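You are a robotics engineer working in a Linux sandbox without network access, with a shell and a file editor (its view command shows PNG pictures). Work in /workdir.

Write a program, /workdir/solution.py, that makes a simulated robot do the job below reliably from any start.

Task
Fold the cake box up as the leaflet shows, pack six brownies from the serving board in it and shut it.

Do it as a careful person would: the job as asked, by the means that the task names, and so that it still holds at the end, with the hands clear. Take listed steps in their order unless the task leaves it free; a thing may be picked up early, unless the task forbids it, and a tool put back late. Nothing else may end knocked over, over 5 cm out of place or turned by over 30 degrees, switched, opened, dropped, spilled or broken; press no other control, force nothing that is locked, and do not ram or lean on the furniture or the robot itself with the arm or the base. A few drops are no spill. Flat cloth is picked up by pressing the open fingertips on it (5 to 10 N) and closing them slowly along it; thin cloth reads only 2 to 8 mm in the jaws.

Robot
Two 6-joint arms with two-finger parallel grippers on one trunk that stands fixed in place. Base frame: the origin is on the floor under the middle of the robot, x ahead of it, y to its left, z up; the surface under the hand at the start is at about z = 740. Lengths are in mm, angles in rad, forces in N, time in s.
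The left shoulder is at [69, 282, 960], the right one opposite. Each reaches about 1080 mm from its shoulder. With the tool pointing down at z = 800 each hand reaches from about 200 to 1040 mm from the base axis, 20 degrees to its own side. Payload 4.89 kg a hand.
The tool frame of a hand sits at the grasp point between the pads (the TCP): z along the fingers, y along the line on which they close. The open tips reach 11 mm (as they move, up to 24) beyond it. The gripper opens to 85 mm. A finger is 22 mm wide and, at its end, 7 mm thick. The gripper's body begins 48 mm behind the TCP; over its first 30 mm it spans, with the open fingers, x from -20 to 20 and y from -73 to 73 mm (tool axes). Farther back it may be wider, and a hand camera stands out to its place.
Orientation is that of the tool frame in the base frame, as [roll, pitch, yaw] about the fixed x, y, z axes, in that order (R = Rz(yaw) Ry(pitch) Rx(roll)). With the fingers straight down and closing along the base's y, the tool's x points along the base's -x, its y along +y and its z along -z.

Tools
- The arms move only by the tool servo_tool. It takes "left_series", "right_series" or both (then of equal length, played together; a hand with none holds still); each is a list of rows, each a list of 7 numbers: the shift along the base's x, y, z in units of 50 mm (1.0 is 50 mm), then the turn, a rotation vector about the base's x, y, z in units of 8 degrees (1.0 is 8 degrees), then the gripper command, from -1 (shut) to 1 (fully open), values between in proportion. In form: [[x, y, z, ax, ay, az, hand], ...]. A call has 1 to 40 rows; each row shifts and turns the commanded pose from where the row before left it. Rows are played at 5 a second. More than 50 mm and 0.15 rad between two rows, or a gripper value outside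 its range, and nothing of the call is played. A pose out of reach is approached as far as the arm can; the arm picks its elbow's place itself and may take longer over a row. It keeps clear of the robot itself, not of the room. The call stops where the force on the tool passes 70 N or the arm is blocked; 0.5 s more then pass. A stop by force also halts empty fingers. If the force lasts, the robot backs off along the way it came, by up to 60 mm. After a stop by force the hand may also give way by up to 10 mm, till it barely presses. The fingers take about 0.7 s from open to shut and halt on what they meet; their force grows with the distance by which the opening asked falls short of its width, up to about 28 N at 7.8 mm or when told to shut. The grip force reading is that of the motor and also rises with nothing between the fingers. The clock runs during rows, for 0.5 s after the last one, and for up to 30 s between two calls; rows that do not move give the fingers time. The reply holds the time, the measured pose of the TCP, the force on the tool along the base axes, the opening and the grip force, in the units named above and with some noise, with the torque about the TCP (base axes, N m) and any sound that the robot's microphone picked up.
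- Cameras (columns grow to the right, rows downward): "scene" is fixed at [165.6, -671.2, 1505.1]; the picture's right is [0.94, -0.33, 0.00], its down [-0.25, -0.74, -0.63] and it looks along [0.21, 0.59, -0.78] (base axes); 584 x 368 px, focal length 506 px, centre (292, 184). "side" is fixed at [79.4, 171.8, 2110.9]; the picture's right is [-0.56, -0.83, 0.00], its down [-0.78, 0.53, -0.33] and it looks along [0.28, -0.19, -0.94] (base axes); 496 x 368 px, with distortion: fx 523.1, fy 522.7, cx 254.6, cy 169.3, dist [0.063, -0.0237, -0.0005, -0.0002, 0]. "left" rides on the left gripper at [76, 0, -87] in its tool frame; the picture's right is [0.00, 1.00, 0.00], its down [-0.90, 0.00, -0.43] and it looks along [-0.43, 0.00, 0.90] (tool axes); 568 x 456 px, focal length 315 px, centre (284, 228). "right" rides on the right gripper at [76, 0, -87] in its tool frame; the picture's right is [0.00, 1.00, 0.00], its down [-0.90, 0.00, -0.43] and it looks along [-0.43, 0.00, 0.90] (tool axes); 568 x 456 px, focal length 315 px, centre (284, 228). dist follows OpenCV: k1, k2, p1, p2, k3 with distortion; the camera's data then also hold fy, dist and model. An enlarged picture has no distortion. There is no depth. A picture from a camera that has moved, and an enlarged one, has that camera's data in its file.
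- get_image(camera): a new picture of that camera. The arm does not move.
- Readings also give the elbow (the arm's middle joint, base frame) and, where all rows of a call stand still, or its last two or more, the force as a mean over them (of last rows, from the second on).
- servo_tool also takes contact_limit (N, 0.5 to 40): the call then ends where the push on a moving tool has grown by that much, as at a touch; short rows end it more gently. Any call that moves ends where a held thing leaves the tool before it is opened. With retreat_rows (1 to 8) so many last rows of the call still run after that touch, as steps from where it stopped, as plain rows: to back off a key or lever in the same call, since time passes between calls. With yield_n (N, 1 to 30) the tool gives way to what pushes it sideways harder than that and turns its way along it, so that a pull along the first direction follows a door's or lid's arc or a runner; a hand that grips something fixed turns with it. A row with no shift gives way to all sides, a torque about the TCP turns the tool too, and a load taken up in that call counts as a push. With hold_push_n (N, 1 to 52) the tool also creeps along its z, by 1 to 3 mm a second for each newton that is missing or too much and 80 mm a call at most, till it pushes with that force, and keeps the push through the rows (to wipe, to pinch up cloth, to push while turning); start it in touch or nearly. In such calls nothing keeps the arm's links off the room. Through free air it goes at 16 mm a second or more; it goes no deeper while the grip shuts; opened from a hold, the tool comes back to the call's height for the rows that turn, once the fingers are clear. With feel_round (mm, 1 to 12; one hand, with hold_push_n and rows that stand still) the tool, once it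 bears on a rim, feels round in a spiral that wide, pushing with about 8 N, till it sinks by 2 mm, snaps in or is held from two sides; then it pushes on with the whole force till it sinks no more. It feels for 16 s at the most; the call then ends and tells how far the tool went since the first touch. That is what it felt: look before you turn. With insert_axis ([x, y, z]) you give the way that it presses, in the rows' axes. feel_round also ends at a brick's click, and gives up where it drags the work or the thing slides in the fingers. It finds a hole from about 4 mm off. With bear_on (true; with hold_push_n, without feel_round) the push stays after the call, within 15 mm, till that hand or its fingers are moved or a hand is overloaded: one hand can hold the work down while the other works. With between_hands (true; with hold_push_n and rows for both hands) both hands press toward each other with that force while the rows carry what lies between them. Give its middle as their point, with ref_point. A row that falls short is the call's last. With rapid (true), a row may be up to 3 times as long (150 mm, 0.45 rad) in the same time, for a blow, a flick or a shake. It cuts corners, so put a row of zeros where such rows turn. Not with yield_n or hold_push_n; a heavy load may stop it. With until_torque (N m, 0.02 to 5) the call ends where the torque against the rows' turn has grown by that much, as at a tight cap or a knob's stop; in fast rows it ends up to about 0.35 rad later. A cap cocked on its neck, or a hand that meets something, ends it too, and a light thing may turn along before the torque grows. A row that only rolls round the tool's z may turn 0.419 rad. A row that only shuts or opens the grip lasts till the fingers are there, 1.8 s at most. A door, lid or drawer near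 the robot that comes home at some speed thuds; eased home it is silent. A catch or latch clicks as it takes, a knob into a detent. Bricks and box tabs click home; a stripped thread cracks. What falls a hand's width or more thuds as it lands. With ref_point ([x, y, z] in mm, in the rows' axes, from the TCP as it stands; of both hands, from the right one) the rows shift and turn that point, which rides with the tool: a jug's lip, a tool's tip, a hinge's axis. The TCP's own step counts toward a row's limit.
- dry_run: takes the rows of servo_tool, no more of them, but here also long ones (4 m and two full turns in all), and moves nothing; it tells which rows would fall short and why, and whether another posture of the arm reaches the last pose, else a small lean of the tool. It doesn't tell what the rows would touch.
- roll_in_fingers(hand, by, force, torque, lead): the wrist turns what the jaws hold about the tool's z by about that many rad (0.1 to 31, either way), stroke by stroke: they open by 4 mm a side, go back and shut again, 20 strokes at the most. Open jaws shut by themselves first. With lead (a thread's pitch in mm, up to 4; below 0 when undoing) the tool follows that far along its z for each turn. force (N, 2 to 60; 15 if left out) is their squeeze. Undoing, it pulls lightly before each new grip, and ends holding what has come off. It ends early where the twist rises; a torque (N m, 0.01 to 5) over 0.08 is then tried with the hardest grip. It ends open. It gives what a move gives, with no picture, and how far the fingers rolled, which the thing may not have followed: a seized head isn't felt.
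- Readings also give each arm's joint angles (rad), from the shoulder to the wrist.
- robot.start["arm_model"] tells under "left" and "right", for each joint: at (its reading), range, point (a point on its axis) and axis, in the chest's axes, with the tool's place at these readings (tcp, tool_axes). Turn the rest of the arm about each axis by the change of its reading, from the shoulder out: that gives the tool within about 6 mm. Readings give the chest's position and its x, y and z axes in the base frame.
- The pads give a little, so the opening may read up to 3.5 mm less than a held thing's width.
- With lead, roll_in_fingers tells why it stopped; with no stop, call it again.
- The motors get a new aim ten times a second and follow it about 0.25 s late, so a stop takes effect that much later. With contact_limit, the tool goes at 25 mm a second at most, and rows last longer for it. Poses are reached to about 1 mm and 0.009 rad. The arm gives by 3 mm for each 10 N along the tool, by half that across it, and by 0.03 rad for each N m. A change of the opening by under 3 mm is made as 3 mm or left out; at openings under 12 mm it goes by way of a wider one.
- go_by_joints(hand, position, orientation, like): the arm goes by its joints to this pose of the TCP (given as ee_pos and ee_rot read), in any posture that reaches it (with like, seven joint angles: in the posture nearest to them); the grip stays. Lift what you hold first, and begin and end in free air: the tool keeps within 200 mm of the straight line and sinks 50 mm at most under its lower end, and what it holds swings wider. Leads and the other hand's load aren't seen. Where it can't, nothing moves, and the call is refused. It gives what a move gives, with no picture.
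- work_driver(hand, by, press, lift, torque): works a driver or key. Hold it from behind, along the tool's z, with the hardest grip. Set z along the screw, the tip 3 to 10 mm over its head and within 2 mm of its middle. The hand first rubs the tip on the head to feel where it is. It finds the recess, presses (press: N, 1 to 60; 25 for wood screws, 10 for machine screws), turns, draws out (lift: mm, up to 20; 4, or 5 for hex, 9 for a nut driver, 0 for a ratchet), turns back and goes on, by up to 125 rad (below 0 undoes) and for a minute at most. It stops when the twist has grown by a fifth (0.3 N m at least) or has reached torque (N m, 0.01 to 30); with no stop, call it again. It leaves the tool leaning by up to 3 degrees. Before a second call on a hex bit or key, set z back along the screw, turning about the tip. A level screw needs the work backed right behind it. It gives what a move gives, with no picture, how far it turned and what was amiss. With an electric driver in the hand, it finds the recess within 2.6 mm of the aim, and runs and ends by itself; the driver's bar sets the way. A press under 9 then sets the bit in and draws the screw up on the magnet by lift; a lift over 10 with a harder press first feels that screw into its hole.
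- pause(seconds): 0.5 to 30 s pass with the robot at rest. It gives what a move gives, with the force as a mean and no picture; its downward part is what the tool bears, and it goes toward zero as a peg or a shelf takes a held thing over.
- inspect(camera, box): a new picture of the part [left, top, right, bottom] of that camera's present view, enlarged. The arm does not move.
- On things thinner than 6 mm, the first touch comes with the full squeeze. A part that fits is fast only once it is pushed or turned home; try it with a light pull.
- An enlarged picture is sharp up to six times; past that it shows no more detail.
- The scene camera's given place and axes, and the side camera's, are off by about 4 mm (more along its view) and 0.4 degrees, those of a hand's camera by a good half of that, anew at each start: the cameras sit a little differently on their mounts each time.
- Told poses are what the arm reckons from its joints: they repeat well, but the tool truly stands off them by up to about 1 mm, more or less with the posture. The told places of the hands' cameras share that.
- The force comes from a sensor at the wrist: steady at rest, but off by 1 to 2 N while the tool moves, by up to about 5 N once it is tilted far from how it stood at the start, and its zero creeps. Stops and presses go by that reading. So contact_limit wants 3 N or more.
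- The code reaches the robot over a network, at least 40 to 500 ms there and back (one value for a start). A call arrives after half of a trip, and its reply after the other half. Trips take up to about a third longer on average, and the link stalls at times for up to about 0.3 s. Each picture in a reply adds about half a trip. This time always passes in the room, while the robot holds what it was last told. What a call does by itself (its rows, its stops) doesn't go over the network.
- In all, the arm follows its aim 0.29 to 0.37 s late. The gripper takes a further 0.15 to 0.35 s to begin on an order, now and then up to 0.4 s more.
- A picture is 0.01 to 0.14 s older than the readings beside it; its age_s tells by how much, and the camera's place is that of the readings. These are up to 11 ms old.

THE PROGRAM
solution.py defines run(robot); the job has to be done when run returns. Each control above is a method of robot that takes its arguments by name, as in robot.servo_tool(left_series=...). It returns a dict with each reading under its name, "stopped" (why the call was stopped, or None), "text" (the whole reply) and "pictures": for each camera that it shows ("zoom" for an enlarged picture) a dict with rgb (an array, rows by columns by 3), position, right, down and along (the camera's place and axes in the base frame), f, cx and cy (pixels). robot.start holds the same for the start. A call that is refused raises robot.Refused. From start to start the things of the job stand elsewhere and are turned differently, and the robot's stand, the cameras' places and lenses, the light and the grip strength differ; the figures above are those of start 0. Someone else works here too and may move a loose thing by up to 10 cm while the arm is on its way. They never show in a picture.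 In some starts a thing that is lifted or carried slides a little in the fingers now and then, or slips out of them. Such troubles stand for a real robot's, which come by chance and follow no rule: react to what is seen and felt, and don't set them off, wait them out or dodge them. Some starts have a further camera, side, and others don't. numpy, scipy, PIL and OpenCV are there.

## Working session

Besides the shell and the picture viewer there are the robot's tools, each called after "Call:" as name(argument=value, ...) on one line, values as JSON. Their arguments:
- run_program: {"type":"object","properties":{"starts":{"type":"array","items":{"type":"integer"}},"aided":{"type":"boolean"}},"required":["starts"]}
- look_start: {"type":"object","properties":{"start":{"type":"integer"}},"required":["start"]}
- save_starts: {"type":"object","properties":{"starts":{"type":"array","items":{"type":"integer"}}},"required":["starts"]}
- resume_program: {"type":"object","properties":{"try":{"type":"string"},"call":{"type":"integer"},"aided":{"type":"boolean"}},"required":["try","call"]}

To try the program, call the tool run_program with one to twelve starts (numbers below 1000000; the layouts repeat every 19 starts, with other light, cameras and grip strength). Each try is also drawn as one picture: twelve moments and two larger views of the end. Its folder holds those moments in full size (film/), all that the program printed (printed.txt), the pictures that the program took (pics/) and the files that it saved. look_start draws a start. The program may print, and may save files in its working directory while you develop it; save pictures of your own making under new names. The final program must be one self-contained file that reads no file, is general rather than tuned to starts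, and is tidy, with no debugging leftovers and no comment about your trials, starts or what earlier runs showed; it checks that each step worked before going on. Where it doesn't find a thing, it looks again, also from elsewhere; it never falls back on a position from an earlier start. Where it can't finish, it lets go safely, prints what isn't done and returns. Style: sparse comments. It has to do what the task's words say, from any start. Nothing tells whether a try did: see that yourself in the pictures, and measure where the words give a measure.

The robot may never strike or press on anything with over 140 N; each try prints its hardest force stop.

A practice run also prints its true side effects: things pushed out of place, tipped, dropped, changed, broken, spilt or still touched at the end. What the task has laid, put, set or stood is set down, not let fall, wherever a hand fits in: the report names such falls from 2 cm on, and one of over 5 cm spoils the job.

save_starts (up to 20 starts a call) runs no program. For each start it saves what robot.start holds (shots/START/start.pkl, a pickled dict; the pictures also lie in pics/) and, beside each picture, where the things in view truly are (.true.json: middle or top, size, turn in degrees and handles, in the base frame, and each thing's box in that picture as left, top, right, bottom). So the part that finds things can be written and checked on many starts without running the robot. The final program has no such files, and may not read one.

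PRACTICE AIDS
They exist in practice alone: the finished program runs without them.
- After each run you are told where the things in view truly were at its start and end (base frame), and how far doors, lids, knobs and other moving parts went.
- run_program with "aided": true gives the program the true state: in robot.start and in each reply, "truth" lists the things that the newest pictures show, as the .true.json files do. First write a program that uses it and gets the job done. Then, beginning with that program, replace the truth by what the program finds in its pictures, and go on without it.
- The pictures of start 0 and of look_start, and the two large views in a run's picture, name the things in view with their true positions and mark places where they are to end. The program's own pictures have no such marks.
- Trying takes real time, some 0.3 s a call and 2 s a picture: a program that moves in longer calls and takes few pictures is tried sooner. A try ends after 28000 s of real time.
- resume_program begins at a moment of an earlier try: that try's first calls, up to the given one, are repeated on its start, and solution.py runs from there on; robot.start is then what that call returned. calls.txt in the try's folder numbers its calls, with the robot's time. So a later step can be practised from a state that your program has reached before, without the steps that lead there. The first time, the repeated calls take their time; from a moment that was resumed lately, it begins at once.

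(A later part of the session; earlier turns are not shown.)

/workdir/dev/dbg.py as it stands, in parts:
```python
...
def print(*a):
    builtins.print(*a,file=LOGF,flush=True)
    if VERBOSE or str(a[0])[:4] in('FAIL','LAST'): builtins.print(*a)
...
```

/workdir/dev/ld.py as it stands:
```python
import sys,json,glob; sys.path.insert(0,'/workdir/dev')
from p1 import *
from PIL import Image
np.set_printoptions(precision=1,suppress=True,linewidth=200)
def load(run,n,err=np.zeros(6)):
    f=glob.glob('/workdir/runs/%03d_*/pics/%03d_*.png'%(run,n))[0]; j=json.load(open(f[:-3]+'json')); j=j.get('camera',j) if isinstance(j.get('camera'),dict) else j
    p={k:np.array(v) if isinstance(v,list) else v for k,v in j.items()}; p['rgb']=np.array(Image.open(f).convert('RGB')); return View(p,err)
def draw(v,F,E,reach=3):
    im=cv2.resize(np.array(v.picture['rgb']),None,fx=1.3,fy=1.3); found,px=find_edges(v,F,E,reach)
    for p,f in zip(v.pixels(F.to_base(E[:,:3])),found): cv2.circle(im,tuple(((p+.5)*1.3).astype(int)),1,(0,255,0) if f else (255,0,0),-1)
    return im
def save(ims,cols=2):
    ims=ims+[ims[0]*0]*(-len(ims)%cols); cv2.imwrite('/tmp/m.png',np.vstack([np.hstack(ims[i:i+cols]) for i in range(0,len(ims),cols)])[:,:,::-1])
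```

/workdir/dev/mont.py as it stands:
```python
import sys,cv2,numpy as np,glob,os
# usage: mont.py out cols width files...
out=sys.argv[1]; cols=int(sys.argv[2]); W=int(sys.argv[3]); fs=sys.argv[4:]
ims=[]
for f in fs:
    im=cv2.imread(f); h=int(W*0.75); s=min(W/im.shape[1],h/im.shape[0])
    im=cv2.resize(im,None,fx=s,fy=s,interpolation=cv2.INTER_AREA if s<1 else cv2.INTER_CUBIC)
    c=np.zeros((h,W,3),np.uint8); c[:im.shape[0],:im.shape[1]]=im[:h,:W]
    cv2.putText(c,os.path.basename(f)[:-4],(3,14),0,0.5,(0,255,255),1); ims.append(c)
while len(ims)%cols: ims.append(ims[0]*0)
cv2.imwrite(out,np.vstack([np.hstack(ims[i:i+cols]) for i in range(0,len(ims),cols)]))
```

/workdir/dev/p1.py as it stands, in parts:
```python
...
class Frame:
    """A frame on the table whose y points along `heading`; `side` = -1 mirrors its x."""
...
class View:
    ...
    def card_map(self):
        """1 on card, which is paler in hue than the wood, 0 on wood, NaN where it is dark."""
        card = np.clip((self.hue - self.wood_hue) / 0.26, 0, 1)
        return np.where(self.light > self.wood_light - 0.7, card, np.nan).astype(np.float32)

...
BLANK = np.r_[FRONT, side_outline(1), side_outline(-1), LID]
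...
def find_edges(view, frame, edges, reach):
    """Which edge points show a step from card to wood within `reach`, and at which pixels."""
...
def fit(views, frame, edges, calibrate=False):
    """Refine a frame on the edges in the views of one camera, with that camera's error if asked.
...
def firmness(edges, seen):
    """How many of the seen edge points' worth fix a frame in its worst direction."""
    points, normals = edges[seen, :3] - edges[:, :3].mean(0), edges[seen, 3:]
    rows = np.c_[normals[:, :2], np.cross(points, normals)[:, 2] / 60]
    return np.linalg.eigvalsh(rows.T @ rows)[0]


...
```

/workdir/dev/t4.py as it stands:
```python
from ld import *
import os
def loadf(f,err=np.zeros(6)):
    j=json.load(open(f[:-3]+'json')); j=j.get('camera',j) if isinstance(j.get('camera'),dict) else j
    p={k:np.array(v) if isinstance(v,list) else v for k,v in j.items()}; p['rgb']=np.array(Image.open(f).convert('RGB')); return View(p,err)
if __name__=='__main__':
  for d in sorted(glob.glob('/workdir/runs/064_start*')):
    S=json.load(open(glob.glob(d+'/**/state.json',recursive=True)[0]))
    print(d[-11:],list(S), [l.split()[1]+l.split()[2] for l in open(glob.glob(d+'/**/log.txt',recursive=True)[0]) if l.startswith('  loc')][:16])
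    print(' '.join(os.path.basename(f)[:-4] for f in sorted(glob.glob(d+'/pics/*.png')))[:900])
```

Call:
run_program(starts=[23,24,25,26,27,28], aided=true)

```text
start 23: the program ran to its end; ended at 488 s after 177 calls; force stops 0; side effects: none; picture: runs/068_start23/film.png
truly, at the start (base frame, mm): cake box middle [506.0, -78.0, 741.0], turned 174.0 degrees; brownie middle [724.0, 91.0, 759.0], turned -87.0 degrees; cake box inside top [506.0, -79.0, 743.0], turned 174.0 degrees; brownie middle [760.0, -195.0, 759.0], turned -81.0 degrees; brownie middle [735.0, 20.0, 759.0], turned -82.0 degrees; brownie middle [713.0, 162.0, 759.0], turned -80.0 degrees; brownie middle [738.0, -52.0, 759.0], turned -78.0 degrees; brownie middle [749.0, -124.0, 759.0], turned -85.0 degrees; cake box left back ear middle [596.0, -192.0, 741.0], turned to 0.0 degrees (shut 90.0, open 0.0); cake box left lid wing middle [577.0, -295.0, 741.0], turned to 0.0 degrees (shut 90.0, open 0.0); cake box inner wall middle [521.0, 73.0, 741.0], turned to 0.0 degrees (shut 90.0, open 0.0); cake box left side middle [607.0, -87.0, 741.0], turned to 0.0 degrees (shut 90.0, open 0.0); cake box wall top middle [519.0, 51.0, 741.0], turned to 0.0 degrees (shut 90.0, open 0.0); cake box lid middle [486.0, -284.0, 741.0], turned to 0.0 degrees (shut 90.0, open 0.0); cake box back wall middle [496.0, -183.0, 741.0], turned to -0.0 degrees (shut 90.0, open 0.0); cake box front wall middle [517.0, 28.0, 741.0], turned to -0.0 degrees (shut 90.0, open 0.0)
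truly, at the end (base frame, mm): cake box middle [543.0, -47.0, 791.0], turned -172.0 degrees; brownie middle [724.0, 91.0, 759.0], turned -87.0 degrees; cake box inside top [543.0, -49.0, 791.0], turned -172.0 degrees; brownie middle [760.0, -195.0, 759.0], turned -81.0 degrees; brownie middle [735.0, 20.0, 759.0], turned -82.0 degrees; brownie middle [713.0, 162.0, 759.0], turned -80.0 degrees; brownie middle [738.0, -52.0, 759.0], turned -78.0 degrees; brownie middle [749.0, -124.0, 759.0], turned -85.0 degrees; cake box wall top middle [537.0, -1.0, 871.0], turned to 85.0 degrees (shut 90.0, open 0.0); cake box right front ear middle [478.0, 1.0, 855.0], turned to 89.5 degrees (shut 90.0, open 0.0); cake box front wall middle [535.0, 12.0, 857.0], turned to 89.2 degrees (shut 90.0, open 0.0); cake box inner wall middle [536.0, 6.0, 853.0], turned to 93.9 degrees (shut 90.0, open 0.0); cake box left front ear middle [592.0, 18.0, 855.0], turned to 89.5 degrees (shut 90.0, open 0.0); cake box right side middle [464.0, -70.0, 807.0], turned to 88.6 degrees (shut 90.0, open 0.0); cake box left side middle [626.0, -47.0, 807.0], turned to 88.6 degrees (shut 90.0, open 0.0); cake box right back ear middle [496.0, -136.0, 758.0], turned to 83.4 degrees (shut 90.0, open 0.0)
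truly, parts that move: cake box left back ear turns from 90 (shut) to 0 (open) degrees: 0 at the start, -34.7 to 154.6 on the way, 82.6 at the end; cake box left lid wing turns from 90 (shut) to 0 (open) degrees: 0 at the start, 0 to 0 on the way, 0 at the end; cake box inner wall turns from 90 (shut) to 0 (open) degrees: 0 at the start, -1.5 to 106.5 on the way, 93.9 at the end; cake box left side turns from 90 (shut) to 0 (open) degrees: 0 at the start, 0 to 148.4 on the way, 88.6 at the end; cake box wall top turns from 90 (shut) to 0 (open) degrees: 0 at the start, 0 to 132.4 on the way, 85 at the end; cake box lid turns from 90 (shut) to 0 (open) degrees: 0 at the start, -0.4 to 0.9 on the way, -0.3 at the end; cake box back wall turns from 90 (shut) to 0 (open) degrees: -0 at the start, -0.1 to 89.7 on the way, 35.1 at the end; cake box front wall turns from 90 (shut) to 0 (open) degrees: -0 at the start, -0 to 91.7 on the way, 89.2 at the end
FAIL Stuck('the box is not to be seen') call 177 fw=89 inw=94 Lfe=90 Ls=89 Rbe=83 Rfe=90 Rs=89 wtop=85 [('fold_lid', 879), ('locate', 536)]

start 24: the program ran to its end; ended at 479 s after 168 calls; force stops 0; side effects: none; picture: runs/068_start24/film.png
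truly, at the start (base frame, mm): cake box middle [694.0, 187.0, 741.0], turned 137.0 degrees; brownie middle [669.0, -123.0, 759.0], turned -137.0 degrees; cake box inside top [693.0, 186.0, 743.0], turned 137.0 degrees; brownie middle [821.0, 31.0, 759.0], turned -139.0 degrees; brownie middle [869.0, 84.0, 759.0], turned -132.0 degrees; brownie middle [620.0, -176.0, 759.0], turned -133.0 degrees; brownie middle [717.0, -69.0, 759.0], turned -130.0 degrees; brownie middle [772.0, -22.0, 759.0], turned -134.0 degrees; cake box right front ear middle [692.0, 335.0, 741.0], turned to 0.0 degrees (shut 90.0, open 0.0); cake box wall top middle [781.0, 283.0, 741.0], turned to 0.0 degrees (shut 90.0, open 0.0); cake box inner wall middle [796.0, 299.0, 741.0], turned to 0.0 degrees (shut 90.0, open 0.0); cake box front wall middle [766.0, 266.0, 741.0], turned to -0.0 degrees (shut 90.0, open 0.0); cake box right side middle [619.0, 256.0, 741.0], turned to 0.0 degrees (shut 90.0, open 0.0); cake box left front ear middle [841.0, 198.0, 741.0], turned to 0.0 degrees (shut 90.0, open 0.0); cake box right back ear middle [548.0, 178.0, 741.0], turned to 0.0 degrees (shut 90.0, open 0.0); cake box left side middle [769.0, 119.0, 741.0], turned to 0.0 degrees (shut 90.0, open 0.0)
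truly, at the end (base frame, mm): cake box middle [630.0, 117.0, 791.0], turned 137.0 degrees; brownie middle [669.0, -123.0, 759.0], turned -137.0 degrees; cake box inside top [629.0, 115.0, 791.0], turned 137.0 degrees; brownie middle [821.0, 31.0, 759.0], turned -139.0 degrees; brownie middle [869.0, 84.0, 759.0], turned -132.0 degrees; brownie middle [620.0, -176.0, 759.0], turned -133.0 degrees; brownie middle [717.0, -69.0, 759.0], turned -130.0 degrees; brownie middle [772.0, -22.0, 759.0], turned -134.0 degrees; cake box wall top middle [661.0, 151.0, 871.0], turned to 86.9 degrees (shut 90.0, open 0.0); cake box right front ear middle [627.0, 198.0, 855.0], turned to 89.5 degrees (shut 90.0, open 0.0); cake box front wall middle [671.0, 161.0, 857.0], turned to 89.2 degrees (shut 90.0, open 0.0); cake box inner wall middle [667.0, 156.0, 854.0], turned to 92.0 degrees (shut 90.0, open 0.0); cake box left front ear middle [711.0, 119.0, 855.0], turned to 89.5 degrees (shut 90.0, open 0.0); cake box right side middle [563.0, 164.0, 807.0], turned to 89.6 degrees (shut 90.0, open 0.0); cake box left side middle [682.0, 53.0, 807.0], turned to 88.7 degrees (shut 90.0, open 0.0); cake box right back ear middle [531.0, 98.0, 758.0], turned to 84.1 degrees (shut 90.0, open 0.0)
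truly, parts that move: cake box right front ear turns from 90 (shut) to 0 (open) degrees: 0 at the start, -43.2 to 156.4 on the way, 89.5 at the end; cake box wall top turns from 90 (shut) to 0 (open) degrees: 0 at the start, 0 to 133.6 on the way, 86.9 at the end; cake box inner wall turns from 90 (shut) to 0 (open) degrees: 0 at the start, -1.4 to 109.4 on the way, 92 at the end; cake box front wall turns from 90 (shut) to 0 (open) degrees: -0 at the start, -0 to 91.7 on the way, 89.2 at the end; cake box right side turns from 90 (shut) to 0 (open) degrees: 0 at the start, 0 to 150.4 on the way, 89.6 at the end; cake box left front ear turns from 90 (shut) to 0 (open) degrees: 0 at the start, -24.8 to 161.6 on the way, 89.5 at the end; cake box right back ear turns from 90 (shut) to 0 (open) degrees: 0 at the start, -43.2 to 160.6 on the way, 84.1 at the end; cake box left side turns from 90 (shut) to 0 (open) degrees: 0 at the start, 0 to 145.1 on the way, 88.7 at the end
FAIL Stuck('the box is not to be seen') call 168 fw=89 inw=92 Lfe=90 Ls=89 Rbe=84 Rfe=90 Rs=90 wtop=87 [('fold_lid', 879), ('locate', 536)]

start 25: the program ran to its end; ended at 654 s after 181 calls; force stops 0; side effects: brownie box is still touched; picture: runs/068_start25/film.png
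truly, at the start (base frame, mm): cake box middle [414.0, 48.0, 741.0], turned 153.0 degrees; brownie middle [651.0, 30.0, 759.0], turned -86.0 degrees; cake box inside top [413.0, 46.0, 743.0], turned 153.0 degrees; brownie middle [644.0, 102.0, 759.0], turned -91.0 degrees; brownie middle [649.0, -42.0, 759.0], turned -82.0 degrees; brownie middle [636.0, 173.0, 759.0], turned -84.0 degrees; brownie middle [656.0, -114.0, 759.0], turned -89.0 degrees; brownie middle [664.0, -186.0, 759.0], turned -85.0 degrees; cake box left front ear middle [552.0, 99.0, 741.0], turned to -0.0 degrees (shut 90.0, open 0.0); cake box inner wall middle [482.0, 183.0, 741.0], turned to 0.0 degrees (shut 90.0, open 0.0); snowman head middle [653.0, 413.0, 767.0], turned -90.0 degrees; cake box wall top middle [472.0, 163.0, 741.0], turned to 0.0 degrees (shut 90.0, open 0.0); cake box front wall middle [462.0, 143.0, 741.0], turned to -0.0 degrees (shut 90.0, open 0.0); fence panel middle [705.0, 438.0, 766.0], turned -90.0 degrees; fir tree middle [749.0, 438.0, 790.0], turned -90.0 degrees; serving board middle [652.0, -6.0, 744.0], turned -87.0 degrees
truly, at the end (base frame, mm): cake box middle [459.0, -4.0, 741.0], turned -175.0 degrees; brownie middle [651.0, 30.0, 759.0], turned -86.0 degrees; cake box inside top [459.0, -6.0, 743.0], turned -175.0 degrees; brownie middle [644.0, 102.0, 759.0], turned -91.0 degrees; brownie middle [649.0, -42.0, 759.0], turned -82.0 degrees; brownie middle [636.0, 173.0, 759.0], turned -84.0 degrees; brownie middle [656.0, -114.0, 759.0], turned -89.0 degrees; brownie middle [664.0, -186.0, 759.0], turned -85.0 degrees; cake box back wall middle [467.0, -110.0, 742.0], turned to 1.2 degrees (shut 90.0, open 0.0); cake box right back ear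 middle [405.0, -95.0, 762.0], turned to 83.0 degrees (shut 90.0, open 0.0); cake box left back ear middle [526.0, -86.0, 762.0], turned to 80.7 degrees (shut 90.0, open 0.0); cake box inner wall middle [450.0, 101.0, 790.0], turned to 75.6 degrees (shut 90.0, open 0.0); cake box wall top middle [449.0, 111.0, 772.0], turned to 8.6 degrees (shut 90.0, open 0.0); cake box front wall middle [450.0, 96.0, 756.0], turned to 45.6 degrees (shut 90.0, open 0.0); cake box right side middle [376.0, -11.0, 761.0], turned to 85.5 degrees (shut 90.0, open 0.0); cake box right front ear middle [392.0, 77.0, 763.0], turned to 82.7 degrees (shut 90.0, open 0.0)
truly, parts that move: cake box left front ear turns from 90 (shut) to 0 (open) degrees: -0 at the start, -36.1 to 157.8 on the way, 83.8 at the end; cake box inner wall turns from 90 (shut) to 0 (open) degrees: 0 at the start, 0 to 133.3 on the way, 75.6 at the end; cake box wall top turns from 90 (shut) to 0 (open) degrees: 0 at the start, 0 to 20.8 on the way, 8.6 at the end; cake box front wall turns from 90 (shut) to 0 (open) degrees: -0 at the start, -0.1 to 98.3 on the way, 45.6 at the end; cake box right front ear turns from 90 (shut) to 0 (open) degrees: 0 at the start, -28 to 157.8 on the way, 82.7 at the end; cake box left lid wing turns from 90 (shut) to 0 (open) degrees: 0 at the start, 0 to 0.1 on the way, 0.1 at the end; cake box lid flap turns from 90 (shut) to 0 (open) degrees: 0 at the start, 0 to 0 on the way, 0 at the end; cake box lid turns from 90 (shut) to 0 (open) degrees: 0 at the start, -0.4 to 0 on the way, -0.4 at the end
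FAIL Stuck('the tabs did not click into their slots') call 181 bw=1 fw=46 inw=76 Lbe=81 Rbe=83 Rfe=83 Rs=86 wtop=9 [('roll_front', 842)]

start 26: the program ran to its end; ended at 532 s after 191 calls; force stops 0; side effects: brownie box front is still touched; brownie box lid is still touched; picture: runs/068_start26/film.png
truly, at the start (base frame, mm): cake box middle [604.0, 63.0, 742.0], turned -51.0 degrees; brownie middle [644.0, -217.0, 759.0], turned -133.0 degrees; cake box inside top [606.0, 64.0, 743.0], turned -51.0 degrees; brownie middle [599.0, -274.0, 759.0], turned -129.0 degrees; brownie middle [740.0, -110.0, 759.0], turned -130.0 degrees; brownie middle [830.0, 3.0, 759.0], turned -128.0 degrees; brownie middle [785.0, -54.0, 759.0], turned -135.0 degrees; brownie middle [689.0, -161.0, 759.0], turned -126.0 degrees; leaflet middle [821.0, -295.0, 873.0], turned -137.0 degrees; cake box left back ear middle [622.0, 208.0, 742.0], turned to 0.0 degrees (shut 90.0, open 0.0); cake box left side middle [540.0, 141.0, 742.0], turned to -0.0 degrees (shut 90.0, open 0.0); serving board middle [716.0, -137.0, 744.0], turned -131.0 degrees; cake box left lid wing middle [709.0, 267.0, 741.0], turned to 0.0 degrees (shut 90.0, open 0.0); cake box back wall middle [687.0, 130.0, 742.0], turned to -0.1 degrees (shut 90.0, open 0.0); cake box lid middle [765.0, 194.0, 741.0], turned to 0.1 degrees (shut 90.0, open 0.0); cake box right front ear middle [585.0, -83.0, 742.0], turned to -0.0 degrees (shut 90.0, open 0.0)
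truly, at the end (base frame, mm): cake box middle [577.0, 2.0, 783.0], turned -41.0 degrees; brownie middle [644.0, -217.0, 759.0], turned -133.0 degrees; cake box inside top [579.0, 3.0, 783.0], turned -41.0 degrees; brownie middle [599.0, -274.0, 759.0], turned -129.0 degrees; brownie middle [740.0, -110.0, 759.0], turned -130.0 degrees; brownie middle [830.0, 3.0, 759.0], turned -128.0 degrees; brownie middle [785.0, -54.0, 759.0], turned -135.0 degrees; brownie middle [689.0, -161.0, 759.0], turned -126.0 degrees; cake box lid middle [707.0, 150.0, 741.0], turned to 0.2 degrees (shut 90.0, open 0.0); cake box back wall middle [640.0, 74.0, 741.0], turned to 28.4 degrees (shut 90.0, open 0.0); cake box right lid wing middle [766.0, 102.0, 756.0], turned to 93.3 degrees (shut 90.0, open 0.0); cake box right back ear middle [678.0, 27.0, 759.0], turned to 81.6 degrees (shut 90.0, open 0.0); cake box left back ear middle [588.0, 105.0, 759.0], turned to 83.1 degrees (shut 90.0, open 0.0); cake box left lid wing middle [639.0, 212.0, 742.0], turned to 0.5 degrees (shut 90.0, open 0.0); cake box lid flap middle [770.0, 222.0, 741.0], turned to 0.2 degrees (shut 90.0, open 0.0); cake box right side middle [645.0, -45.0, 800.0], turned to 89.0 degrees (shut 90.0, open 0.0)
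truly, parts that move: cake box left back ear turns from 90 (shut) to 0 (open) degrees: 0 at the start, -29.4 to 162.3 on the way, 83.1 at the end; cake box left side turns from 90 (shut) to 0 (open) degrees: -0 at the start, -0 to 147 on the way, 89 at the end; cake box left lid wing turns from 90 (shut) to 0 (open) degrees: 0 at the start, 0 to 0.5 on the way, 0.5 at the end; cake box back wall turns from 90 (shut) to 0 (open) degrees: -0.1 at the start, -0.3 to 89.7 on the way, 28.4 at the end; cake box lid turns from 90 (shut) to 0 (open) degrees: 0.1 at the start, -0.4 to 0.8 on the way, 0.2 at the end; cake box right front ear turns from 90 (shut) to 0 (open) degrees: -0 at the start, -67.9 to 156.1 on the way, 89.5 at the end; cake box right side turns from 90 (shut) to 0 (open) degrees: -0 at the start, -0 to 157.5 on the way, 89 at the end; cake box inner wall turns from 90 (shut) to 0 (open) degrees: 0 at the start, 0 to 104.8 on the way, 89.5 at the end
FAIL Stuck('the left arm has no room for a move') call 191 bw=28 Lbe=83 Rbe=82 Rlidwg=93 Rs=89 [('fold_lid', 891), ('<genexpr>', 891), ('fold_panel', 633), ('travel', 293), ('move', 244)]

start 27: the program ran to its end; ended at 493 s after 167 calls; force stops 0; side effects: none; picture: runs/068_start27/film.png
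truly, at the start (base frame, mm): cake box middle [618.0, 30.0, 741.0], turned 125.0 degrees; brownie middle [895.0, 16.0, 759.0], turned -133.0 degrees; cake box inside top [616.0, 29.0, 743.0], turned 125.0 degrees; brownie middle [845.0, -36.0, 759.0], turned -140.0 degrees; brownie middle [739.0, -134.0, 759.0], turned -131.0 degrees; brownie middle [639.0, -238.0, 759.0], turned -134.0 degrees; brownie middle [795.0, -88.0, 759.0], turned -135.0 degrees; brownie middle [689.0, -186.0, 759.0], turned -138.0 degrees; cake box right front ear middle [649.0, 174.0, 741.0], turned to 0.0 degrees (shut 90.0, open 0.0); cake box right side middle [560.0, 113.0, 741.0], turned to 0.0 degrees (shut 90.0, open 0.0); cake box wall top middle [724.0, 103.0, 741.0], turned to 0.0 degrees (shut 90.0, open 0.0); cake box front wall middle [705.0, 90.0, 741.0], turned to -0.0 degrees (shut 90.0, open 0.0); cake box inner wall middle [742.0, 116.0, 741.0], turned to 0.0 degrees (shut 90.0, open 0.0); cake box left lid wing middle [497.0, -165.0, 741.0], turned to 0.0 degrees (shut 90.0, open 0.0); cake box right back ear middle [473.0, 53.0, 741.0], turned to 0.0 degrees (shut 90.0, open 0.0); cake box left front ear middle [763.0, 7.0, 741.0], turned to 0.0 degrees (shut 90.0, open 0.0)
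truly, at the end (base frame, mm): cake box middle [670.0, 65.0, 791.0], turned 135.0 degrees; brownie middle [895.0, 16.0, 759.0], turned -133.0 degrees; cake box inside top [668.0, 64.0, 791.0], turned 135.0 degrees; brownie middle [845.0, -36.0, 759.0], turned -140.0 degrees; brownie middle [739.0, -134.0, 759.0], turned -131.0 degrees; brownie middle [639.0, -238.0, 759.0], turned -134.0 degrees; brownie middle [795.0, -88.0, 759.0], turned -135.0 degrees; brownie middle [689.0, -186.0, 759.0], turned -138.0 degrees; cake box wall top middle [702.0, 98.0, 871.0], turned to 87.6 degrees (shut 90.0, open 0.0); cake box right front ear middle [669.0, 146.0, 855.0], turned to 89.5 degrees (shut 90.0, open 0.0); cake box front wall middle [712.0, 108.0, 857.0], turned to 89.2 degrees (shut 90.0, open 0.0); cake box inner wall middle [708.0, 104.0, 853.0], turned to 91.3 degrees (shut 90.0, open 0.0); cake box left front ear middle [751.0, 65.0, 855.0], turned to 89.5 degrees (shut 90.0, open 0.0); cake box right side middle [604.0, 115.0, 807.0], turned to 88.8 degrees (shut 90.0, open 0.0); cake box left side middle [720.0, 0.0, 807.0], turned to 88.7 degrees (shut 90.0, open 0.0); cake box right back ear middle [570.0, 49.0, 758.0], turned to 82.9 degrees (shut 90.0, open 0.0)
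truly, parts that move: cake box right front ear turns from 90 (shut) to 0 (open) degrees: 0 at the start, -44.2 to 158.8 on the way, 89.5 at the end; cake box right side turns from 90 (shut) to 0 (open) degrees: 0 at the start, 0 to 150.6 on the way, 88.8 at the end; cake box wall top turns from 90 (shut) to 0 (open) degrees: 0 at the start, 0 to 131.6 on the way, 87.6 at the end; cake box front wall turns from 90 (shut) to 0 (open) degrees: -0 at the start, -0 to 90.9 on the way, 89.2 at the end; cake box inner wall turns from 90 (shut) to 0 (open) degrees: 0 at the start, -0.2 to 110.1 on the way, 91.3 at the end; cake box left lid wing turns from 90 (shut) to 0 (open) degrees: 0 at the start, 0 to 0.1 on the way, 0 at the end; cake box right back ear turns from 90 (shut) to 0 (open) degrees: 0 at the start, -44.1 to 160.3 on the way, 82.9 at the end; cake box left front ear turns from 90 (shut) to 0 (open) degrees: 0 at the start, -25.4 to 159.2 on the way, 89.5 at the end
FAIL Stuck('the box is not to be seen') call 167 fw=89 inw=91 Lfe=90 Ls=89 Rbe=83 Rfe=90 Rs=89 wtop=88 [('fold_lid', 879), ('locate', 536)]

start 28: the program ran to its end; ended at 47 s after 21 calls; force stops 0; side effects: none; picture: runs/068_start28/film.png
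truly, at the start (base frame, mm): cake box middle [500.0, 1.0, 741.0], turned 141.0 degrees; brownie middle [531.0, -291.0, 759.0], turned -136.0 degrees; cake box inside top [499.0, 0.0, 743.0], turned 141.0 degrees; brownie middle [692.0, -147.0, 759.0], turned -137.0 degrees; brownie middle [583.0, -240.0, 759.0], turned -140.0 degrees; brownie middle [796.0, -47.0, 759.0], turned -135.0 degrees; brownie middle [744.0, -97.0, 759.0], turned -142.0 degrees; brownie middle [634.0, -190.0, 759.0], turned -133.0 degrees; leaflet middle [807.0, -335.0, 873.0], turned -140.0 degrees; cake box inner wall middle [596.0, 119.0, 741.0], turned to 0.0 degrees (shut 90.0, open 0.0); cake box wall top middle [582.0, 101.0, 741.0], turned to 0.0 degrees (shut 90.0, open 0.0); cake box front wall middle [568.0, 84.0, 741.0], turned to -0.0 degrees (shut 90.0, open 0.0); cake box right front ear middle [490.0, 148.0, 741.0], turned to 0.0 degrees (shut 90.0, open 0.0); cake box left front ear middle [646.0, 21.0, 741.0], turned to 0.0 degrees (shut 90.0, open 0.0); serving board middle [665.0, -170.0, 744.0], turned -138.0 degrees; cake box right side middle [422.0, 65.0, 741.0], turned to 0.0 degrees (shut 90.0, open 0.0)
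truly, at the end (base frame, mm): cake box middle [500.0, 1.0, 741.0], turned 141.0 degrees; brownie middle [531.0, -291.0, 759.0], turned -136.0 degrees; cake box inside top [499.0, 0.0, 743.0], turned 141.0 degrees; brownie middle [692.0, -147.0, 759.0], turned -137.0 degrees; brownie middle [583.0, -240.0, 759.0], turned -140.0 degrees; brownie middle [796.0, -47.0, 759.0], turned -135.0 degrees; brownie middle [744.0, -97.0, 759.0], turned -142.0 degrees; brownie middle [634.0, -190.0, 759.0], turned -133.0 degrees; cake box back wall middle [433.0, -81.0, 741.0], turned to -0.0 degrees (shut 90.0, open 0.0); cake box lid middle [369.0, -159.0, 741.0], turned to 0.0 degrees (shut 90.0, open 0.0); cake box left back ear middle [511.0, -144.0, 741.0], turned to 0.0 degrees (shut 90.0, open 0.0); cake box right back ear middle [355.0, -16.0, 741.0], turned to 0.0 degrees (shut 90.0, open 0.0); cake box left lid wing middle [438.0, -219.0, 741.0], turned to 0.0 degrees (shut 90.0, open 0.0); cake box right lid wing middle [296.0, -103.0, 741.0], turned to 0.0 degrees (shut 90.0, open 0.0); cake box left side middle [579.0, -63.0, 741.0], turned to 0.0 degrees (shut 90.0, open 0.0); cake box right side middle [422.0, 65.0, 741.0], turned to 0.0 degrees (shut 90.0, open 0.0)
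truly, parts that move: cake box inner wall turns from 90 (shut) to 0 (open) degrees: 0 at the start, 0 to 0 on the way, 0 at the end; cake box wall top turns from 90 (shut) to 0 (open) degrees: 0 at the start, 0 to 0 on the way, 0 at the end; cake box front wall turns from 90 (shut) to 0 (open) degrees: -0 at the start, -0 to -0 on the way, -0 at the end; cake box right front ear turns from 90 (shut) to 0 (open) degrees: 0 at the start, 0 to 0 on the way, 0 at the end; cake box left front ear turns from 90 (shut) to 0 (open) degrees: 0 at the start, 0 to 0 on the way, 0 at the end; cake box right side turns from 90 (shut) to 0 (open) degrees: 0 at the start, 0 to 0 on the way, 0 at the end; cake box left back ear turns from 90 (shut) to 0 (open) degrees: 0 at the start, 0 to 0 on the way, 0 at the end; cake box left lid wing turns from 90 (shut) to 0 (open) degrees: 0 at the start, 0 to 0 on the way, 0 at the end
FAIL Stuck('the views of the blank do not agree') call 21  [('survey', 563), ('calibrate', 575)]
```

```bash
cd /workdir/dev; cat ../runs/068_start28/log.txt | cut -c1-160; ls ../runs/068_start28/pics/*.png | xargs -n1 basename | tr '\n' ' '; python mont.py /tmp/m.png 3 480 $(ls ../runs/068_start28/pics/*.png | grep -v side | head -9); grep -A32 "DONE 2" ../runs/068_start25/log.txt | cut -c1-150
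```

```text
  loc 5 r [-0.7 -2.8] 0.4 f49 
  loc 11 r [-0.6 -2.8] 0.4 f50 
  loc 17 r [-0.4 -2.7] 0.4 f49 
FAIL Stuck('the views of the blank do not agree') call 21  [('survey', 563), ('calibrate', 575)]
000_left.png 000_right.png 000_scene.png 000_side.png 007_right.png 009_right.png 012_right.png 014_right.png 017_right.png 019_right.png 022_right.png 025_right.png 027_right.png DONE 2 the ears call 112 t303 Lbe=81 Lfe=82 Ls=87 Rbe=83 Rfe=82 Rs=86
    116 l [   0.3 -186.6    0.8] w0.0 g20.5 [-1.  0. -0.] inw=10 Lbe=81 Ls=87 Rbe=83 Rs=86 wtop=3
    117 l [   0.2 -111.4   22.1] w0.0 g15.0 [ 1. -2.  2.] fw=4 inw=133 Lbe=81 Lfe=82 Rbe=83 Rfe=82 wtop=18
    118 l [   0.4 -187.2   68.5] w0.0 g20.1 [-0.  1.  0.] inw=68 Lbe=81 Ls=87 Rbe=83 Rs=86 wtop=8
    119 l [   0.7 -131.8   11. ] w64.3 g0.1 [1. 0. 0.] inw=68 Lbe=81 Lfe=82 Rbe=83 Rfe=82 wtop=8
    120 l [   0.1 -131.    10.6] w3.2 g19.4 [  0. -14.   1.] fw=2 inw=80 Lbe=81 Lfe=82 Rbe=83 Rfe=82 wtop=10
    121 l [   0.3 -101.5   47.7] w3.2 g20.5 [-1. -9. 11.] fw=63 inw=49 Lbe=81 Lfe=85 Rbe=83 Rfe=85 wtop=9
    122 l [   0.1 -115.6   39.8] w2.8 g19.1 [ 1. -5.  3.] fw=44 inw=54 Lbe=81 Lfe=82 Rbe=83 Rfe=82 wtop=7
    123 l [   0.7 -113.9   38.6] w50.4 g0.0 [ 1. -0. -0.] fw=30 inw=58 Lbe=81 Lfe=82 Rbe=83 Rfe=82 wtop=7
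    124 l [   0.3 -109.7   98.6] w64.0 g0.1 [ 1.  0. -1.] fw=30 inw=58 Lbe=81 Ls=84 Rbe=83 Rs=84 wtop=7
    125 l [  -0.1 -135.7   82.3] w84.0 g0.1 [1. 1. 1.] fw=30 inw=58 Lbe=81 Ls=84 Rbe=83 Rs=84 wtop=7
    126 l [  0.3 -57.3  56.3] w85.2 g3.0 [-0. -5. -4.] fw=91 inw=58 Lbe=81 Lfe=90 Rbe=83 Rfe=90 wtop=7
    127 l [  0.3 -73.1  35.7] w43.6 g14.8 [  0. -13.   8.] fw=78 inw=93 Lbe=81 Lfe=87 Rbe=83 Rfe=87 wtop=2
    128 l [  0.3 -73.5  30.1] w39.2 g14.9 [ -1. -13.   7.] fw=77 inw=106 Lbe=81 Lfe=87 Rbe=83 Rfe=87 wtop=4
    129 l [  0.3 -72.9  24.7] w34.8 g22.9 [ 0. -8. 10.] fw=80 inw=116 Lbe=81 Lfe=88 Rbe=83 Rfe=88 wtop=6
    130 l [  1.1 -73.6  11.8] w34.0 g7.9 [ 0. -5.  1.] fw=91 inw=68 Lbe=81 Lfe=90 Rbe=83 Rfe=90 wtop=6
    131 l [  1.2 -79.8  10.8] w33.5 g10.6 [ 2. -7.  6.] fw=91 inw=72 Lbe=81 Lfe=94 Rbe=83 Rfe=94 wtop=12
    132 l [  1.  -82.5  11.5] w33.2 g14.1 [ 2. -6.  4.] fw=91 inw=71 Lbe=81 Lfe=96 Rbe=83 Rfe=96 wtop=12
    133 l [  1.3 -83.2  11.3] w33.2 g13.0 [-1. -1.  0.] fw=91 inw=72 Lbe=81 Lfe=90 Rbe=83 Rfe=90 wtop=12
    134 l [  1.4 -85.7  11.6] w33.5 g12.5 [-1. -1.  1.] fw=89 inw=74 Lbe=81 Lfe=89 Rbe=83 Rfe=89 wtop=11
    135 l [  1.1 -87.5  13.3] w33.2 g11.2 [0. 2. 1.] fw=86 inw=73 Lbe=81 Lfe=89 Rbe=83 Rfe=89 wtop=11
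    136 l [  1.5 -80.6  17.1] w31.6 g5.1 [-0. -1. -2.] fw=78 inw=63 Lbe=81 Lfe=88 Rbe=83 Rfe=88 wtop=7
  STOP 137 stopped in row 3 (left hand): the held thing left the tool; the commanded pose is now the measured one
    138 l [ -0.2 -83.1  70.1] w28.4 g0.0 [ 1. -0. -1.] bw=1 fw=54 inw=57 Lbe=81 Lfe=84 Rbe=83 Rfe=83 wtop=6
    139 l [ -0.  -81.3  69.5] w0.0 g20.1 [ 1.  0. -0.] bw=1 fw=52 inw=66 Lbe=81 Lfe=84 Rbe=83 Rfe=83 wtop=7
    140 l [  0.6 -81.6  29.1] w0.0 g20.7 [0. 0. 0.] bw=1 fw=48 inw=66 Lbe=81 Lfe=83 Rbe=83 Rfe=82 wtop=7
    141 l [  0.4 -81.5  89.8] w0.0 g20.3 [ 1.  0. -0.] bw=1 fw=48 inw=66 Lbe=81 Ls=86 Rbe=83 Rs=85 wtop=7
    142 l [  -0.2 -136.7   83.5] w84.0 g0.1 [ 1.  1. -0.] bw=1 fw=48 inw=66 Lbe=81 Ls=86 Rbe=83 Rs=85 wtop=7
    143 l [  0.1 -58.5  57.1] w84.8 g2.8 [ 0. -3. -4.] bw=1 fw=90 inw=66 Lbe=81 Lfe=90 Rbe=83 Rfe=90 wtop=7
    144 l [ -0.2 -79.8  40.3] w17.6 g4.4 [-0. -3.  2.] fw=91 inw=86 Lbe=81 Lfe=93 Rbe=83 Rfe=94 wtop=8
    145 l [ -0.4 -80.   34.6] w18.4 g7.7 [ 0. -1.  3.] fw=90 inw=113 Lbe=81 Lfe=91 Rbe=83 Rfe=91 wtop=14
    146 l [ -0.  -71.8  40.6] w41.2 g3.5 [-0. -5. -5.] fw=91 inw=69 Lbe=81 Lfe=91 Rbe=83 Rfe=91 wtop=8
    147 l [  0.1 -70.   35. ] w38.4 g1.5 [ 1. -3.  2.] fw=91 inw=82 Lbe=81 Lfe=94 Rbe=83 Rfe=95 wtop=9
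```

View /tmp/m.png

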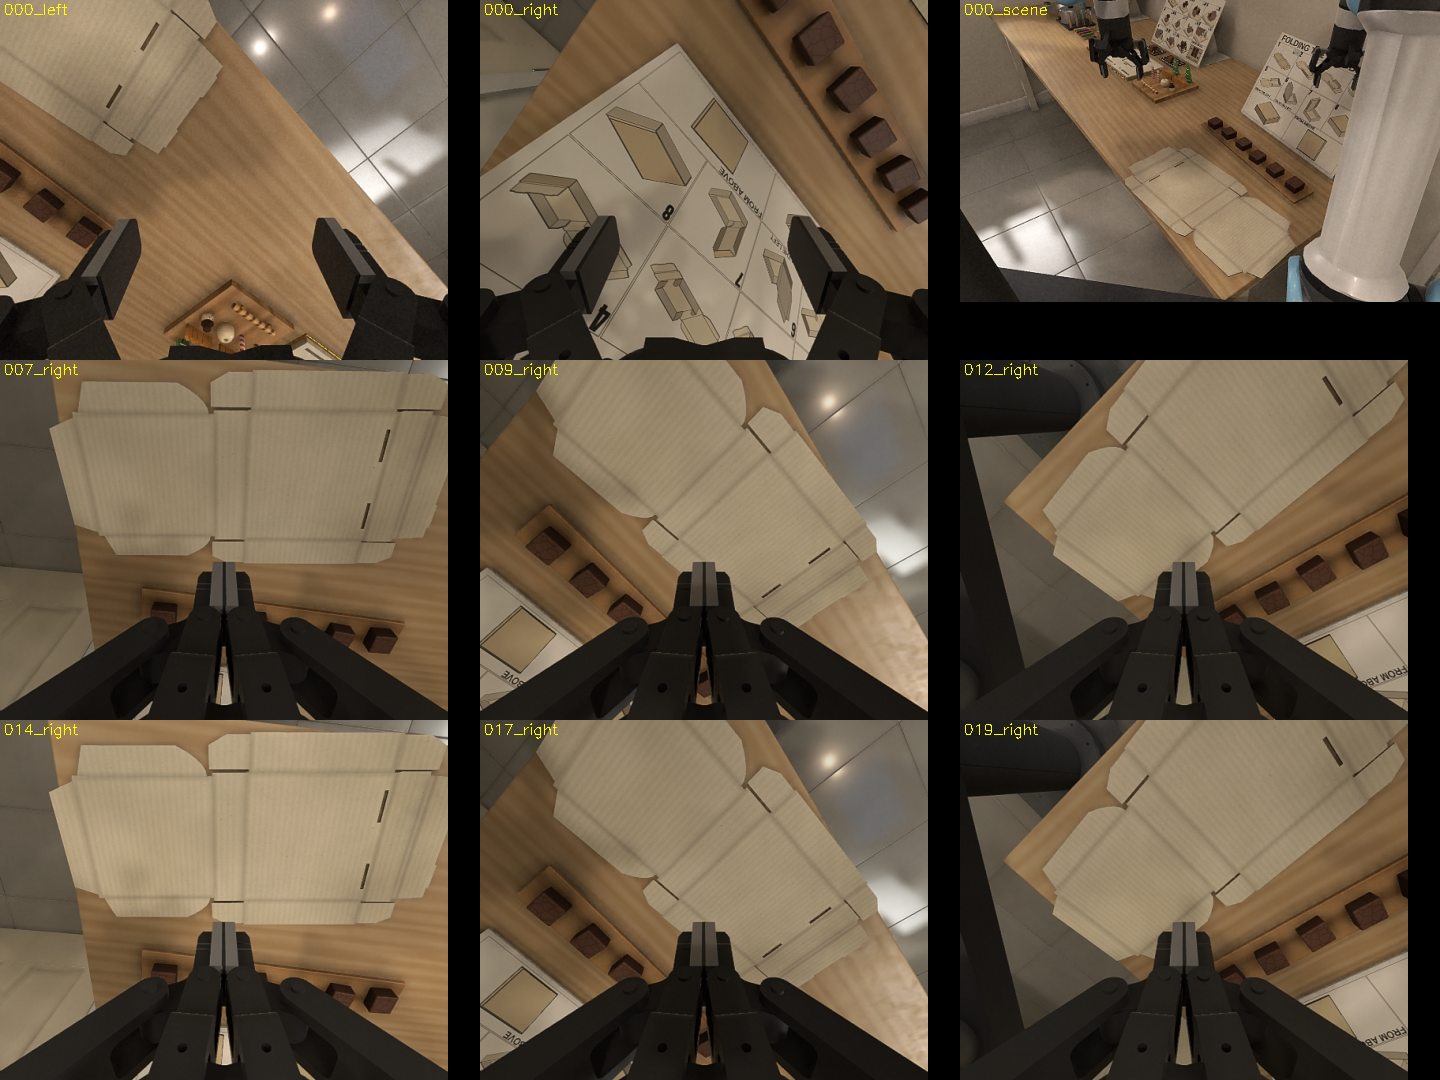

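```bash
cd /workdir/dev; cat > t6.py <<'E'
from t4 import *
d='/workdir/runs/068_start28/pics/'
V=[loadf(d+'%03d_right.png'%n) for n in (7,9,12)]
F=Frame(500,1,141+90)
F=fit(V[:1],F,BLANK)[0]
fr,err,_=fit(V,F,BLANK,calibrate=True); print(fr.origin,fr.heading,err[:3],np.degrees(err[3:]))
for v in V: s=find_edges(v,fr,BLANK,2)[0]; print(s.sum(),firmness(BLANK,s),v.wood_hue,v.wood_light,np.percentile(v.hue[v.light > np.percentile(v.light, 80) - 0.6],[2,5,10,15,20,30,50,70]).round(2).tolist())
save([draw(v,fr,BLANK,2) for v in V]+[cv2.resize(np.dstack([np.nan_to_num(V[2].card_map(),nan=.5)*255]*3).astype(np.uint8),None,fx=1.3,fy=1.3)])
E
python t6.py
```

```text
[498.6   0.7 740. ] 230.6554739440549 [ 1.8  0.1 -3.9] [ 0.1 -0.1 -0.1]
259 82.81265599054707 -0.61705035 4.5673065 [-0.71, -0.69, -0.66, -0.64, -0.61, -0.38, -0.36, -0.34]
0 0.0 -0.47467136 4.6493464 [-0.72, -0.68, -0.64, -0.49, -0.42, -0.36, -0.34, -0.33]
196 56.035959159720406 -0.62339795 4.5892344 [-0.83, -0.71, -0.68, -0.64, -0.62, -0.37, -0.34, -0.33]
```

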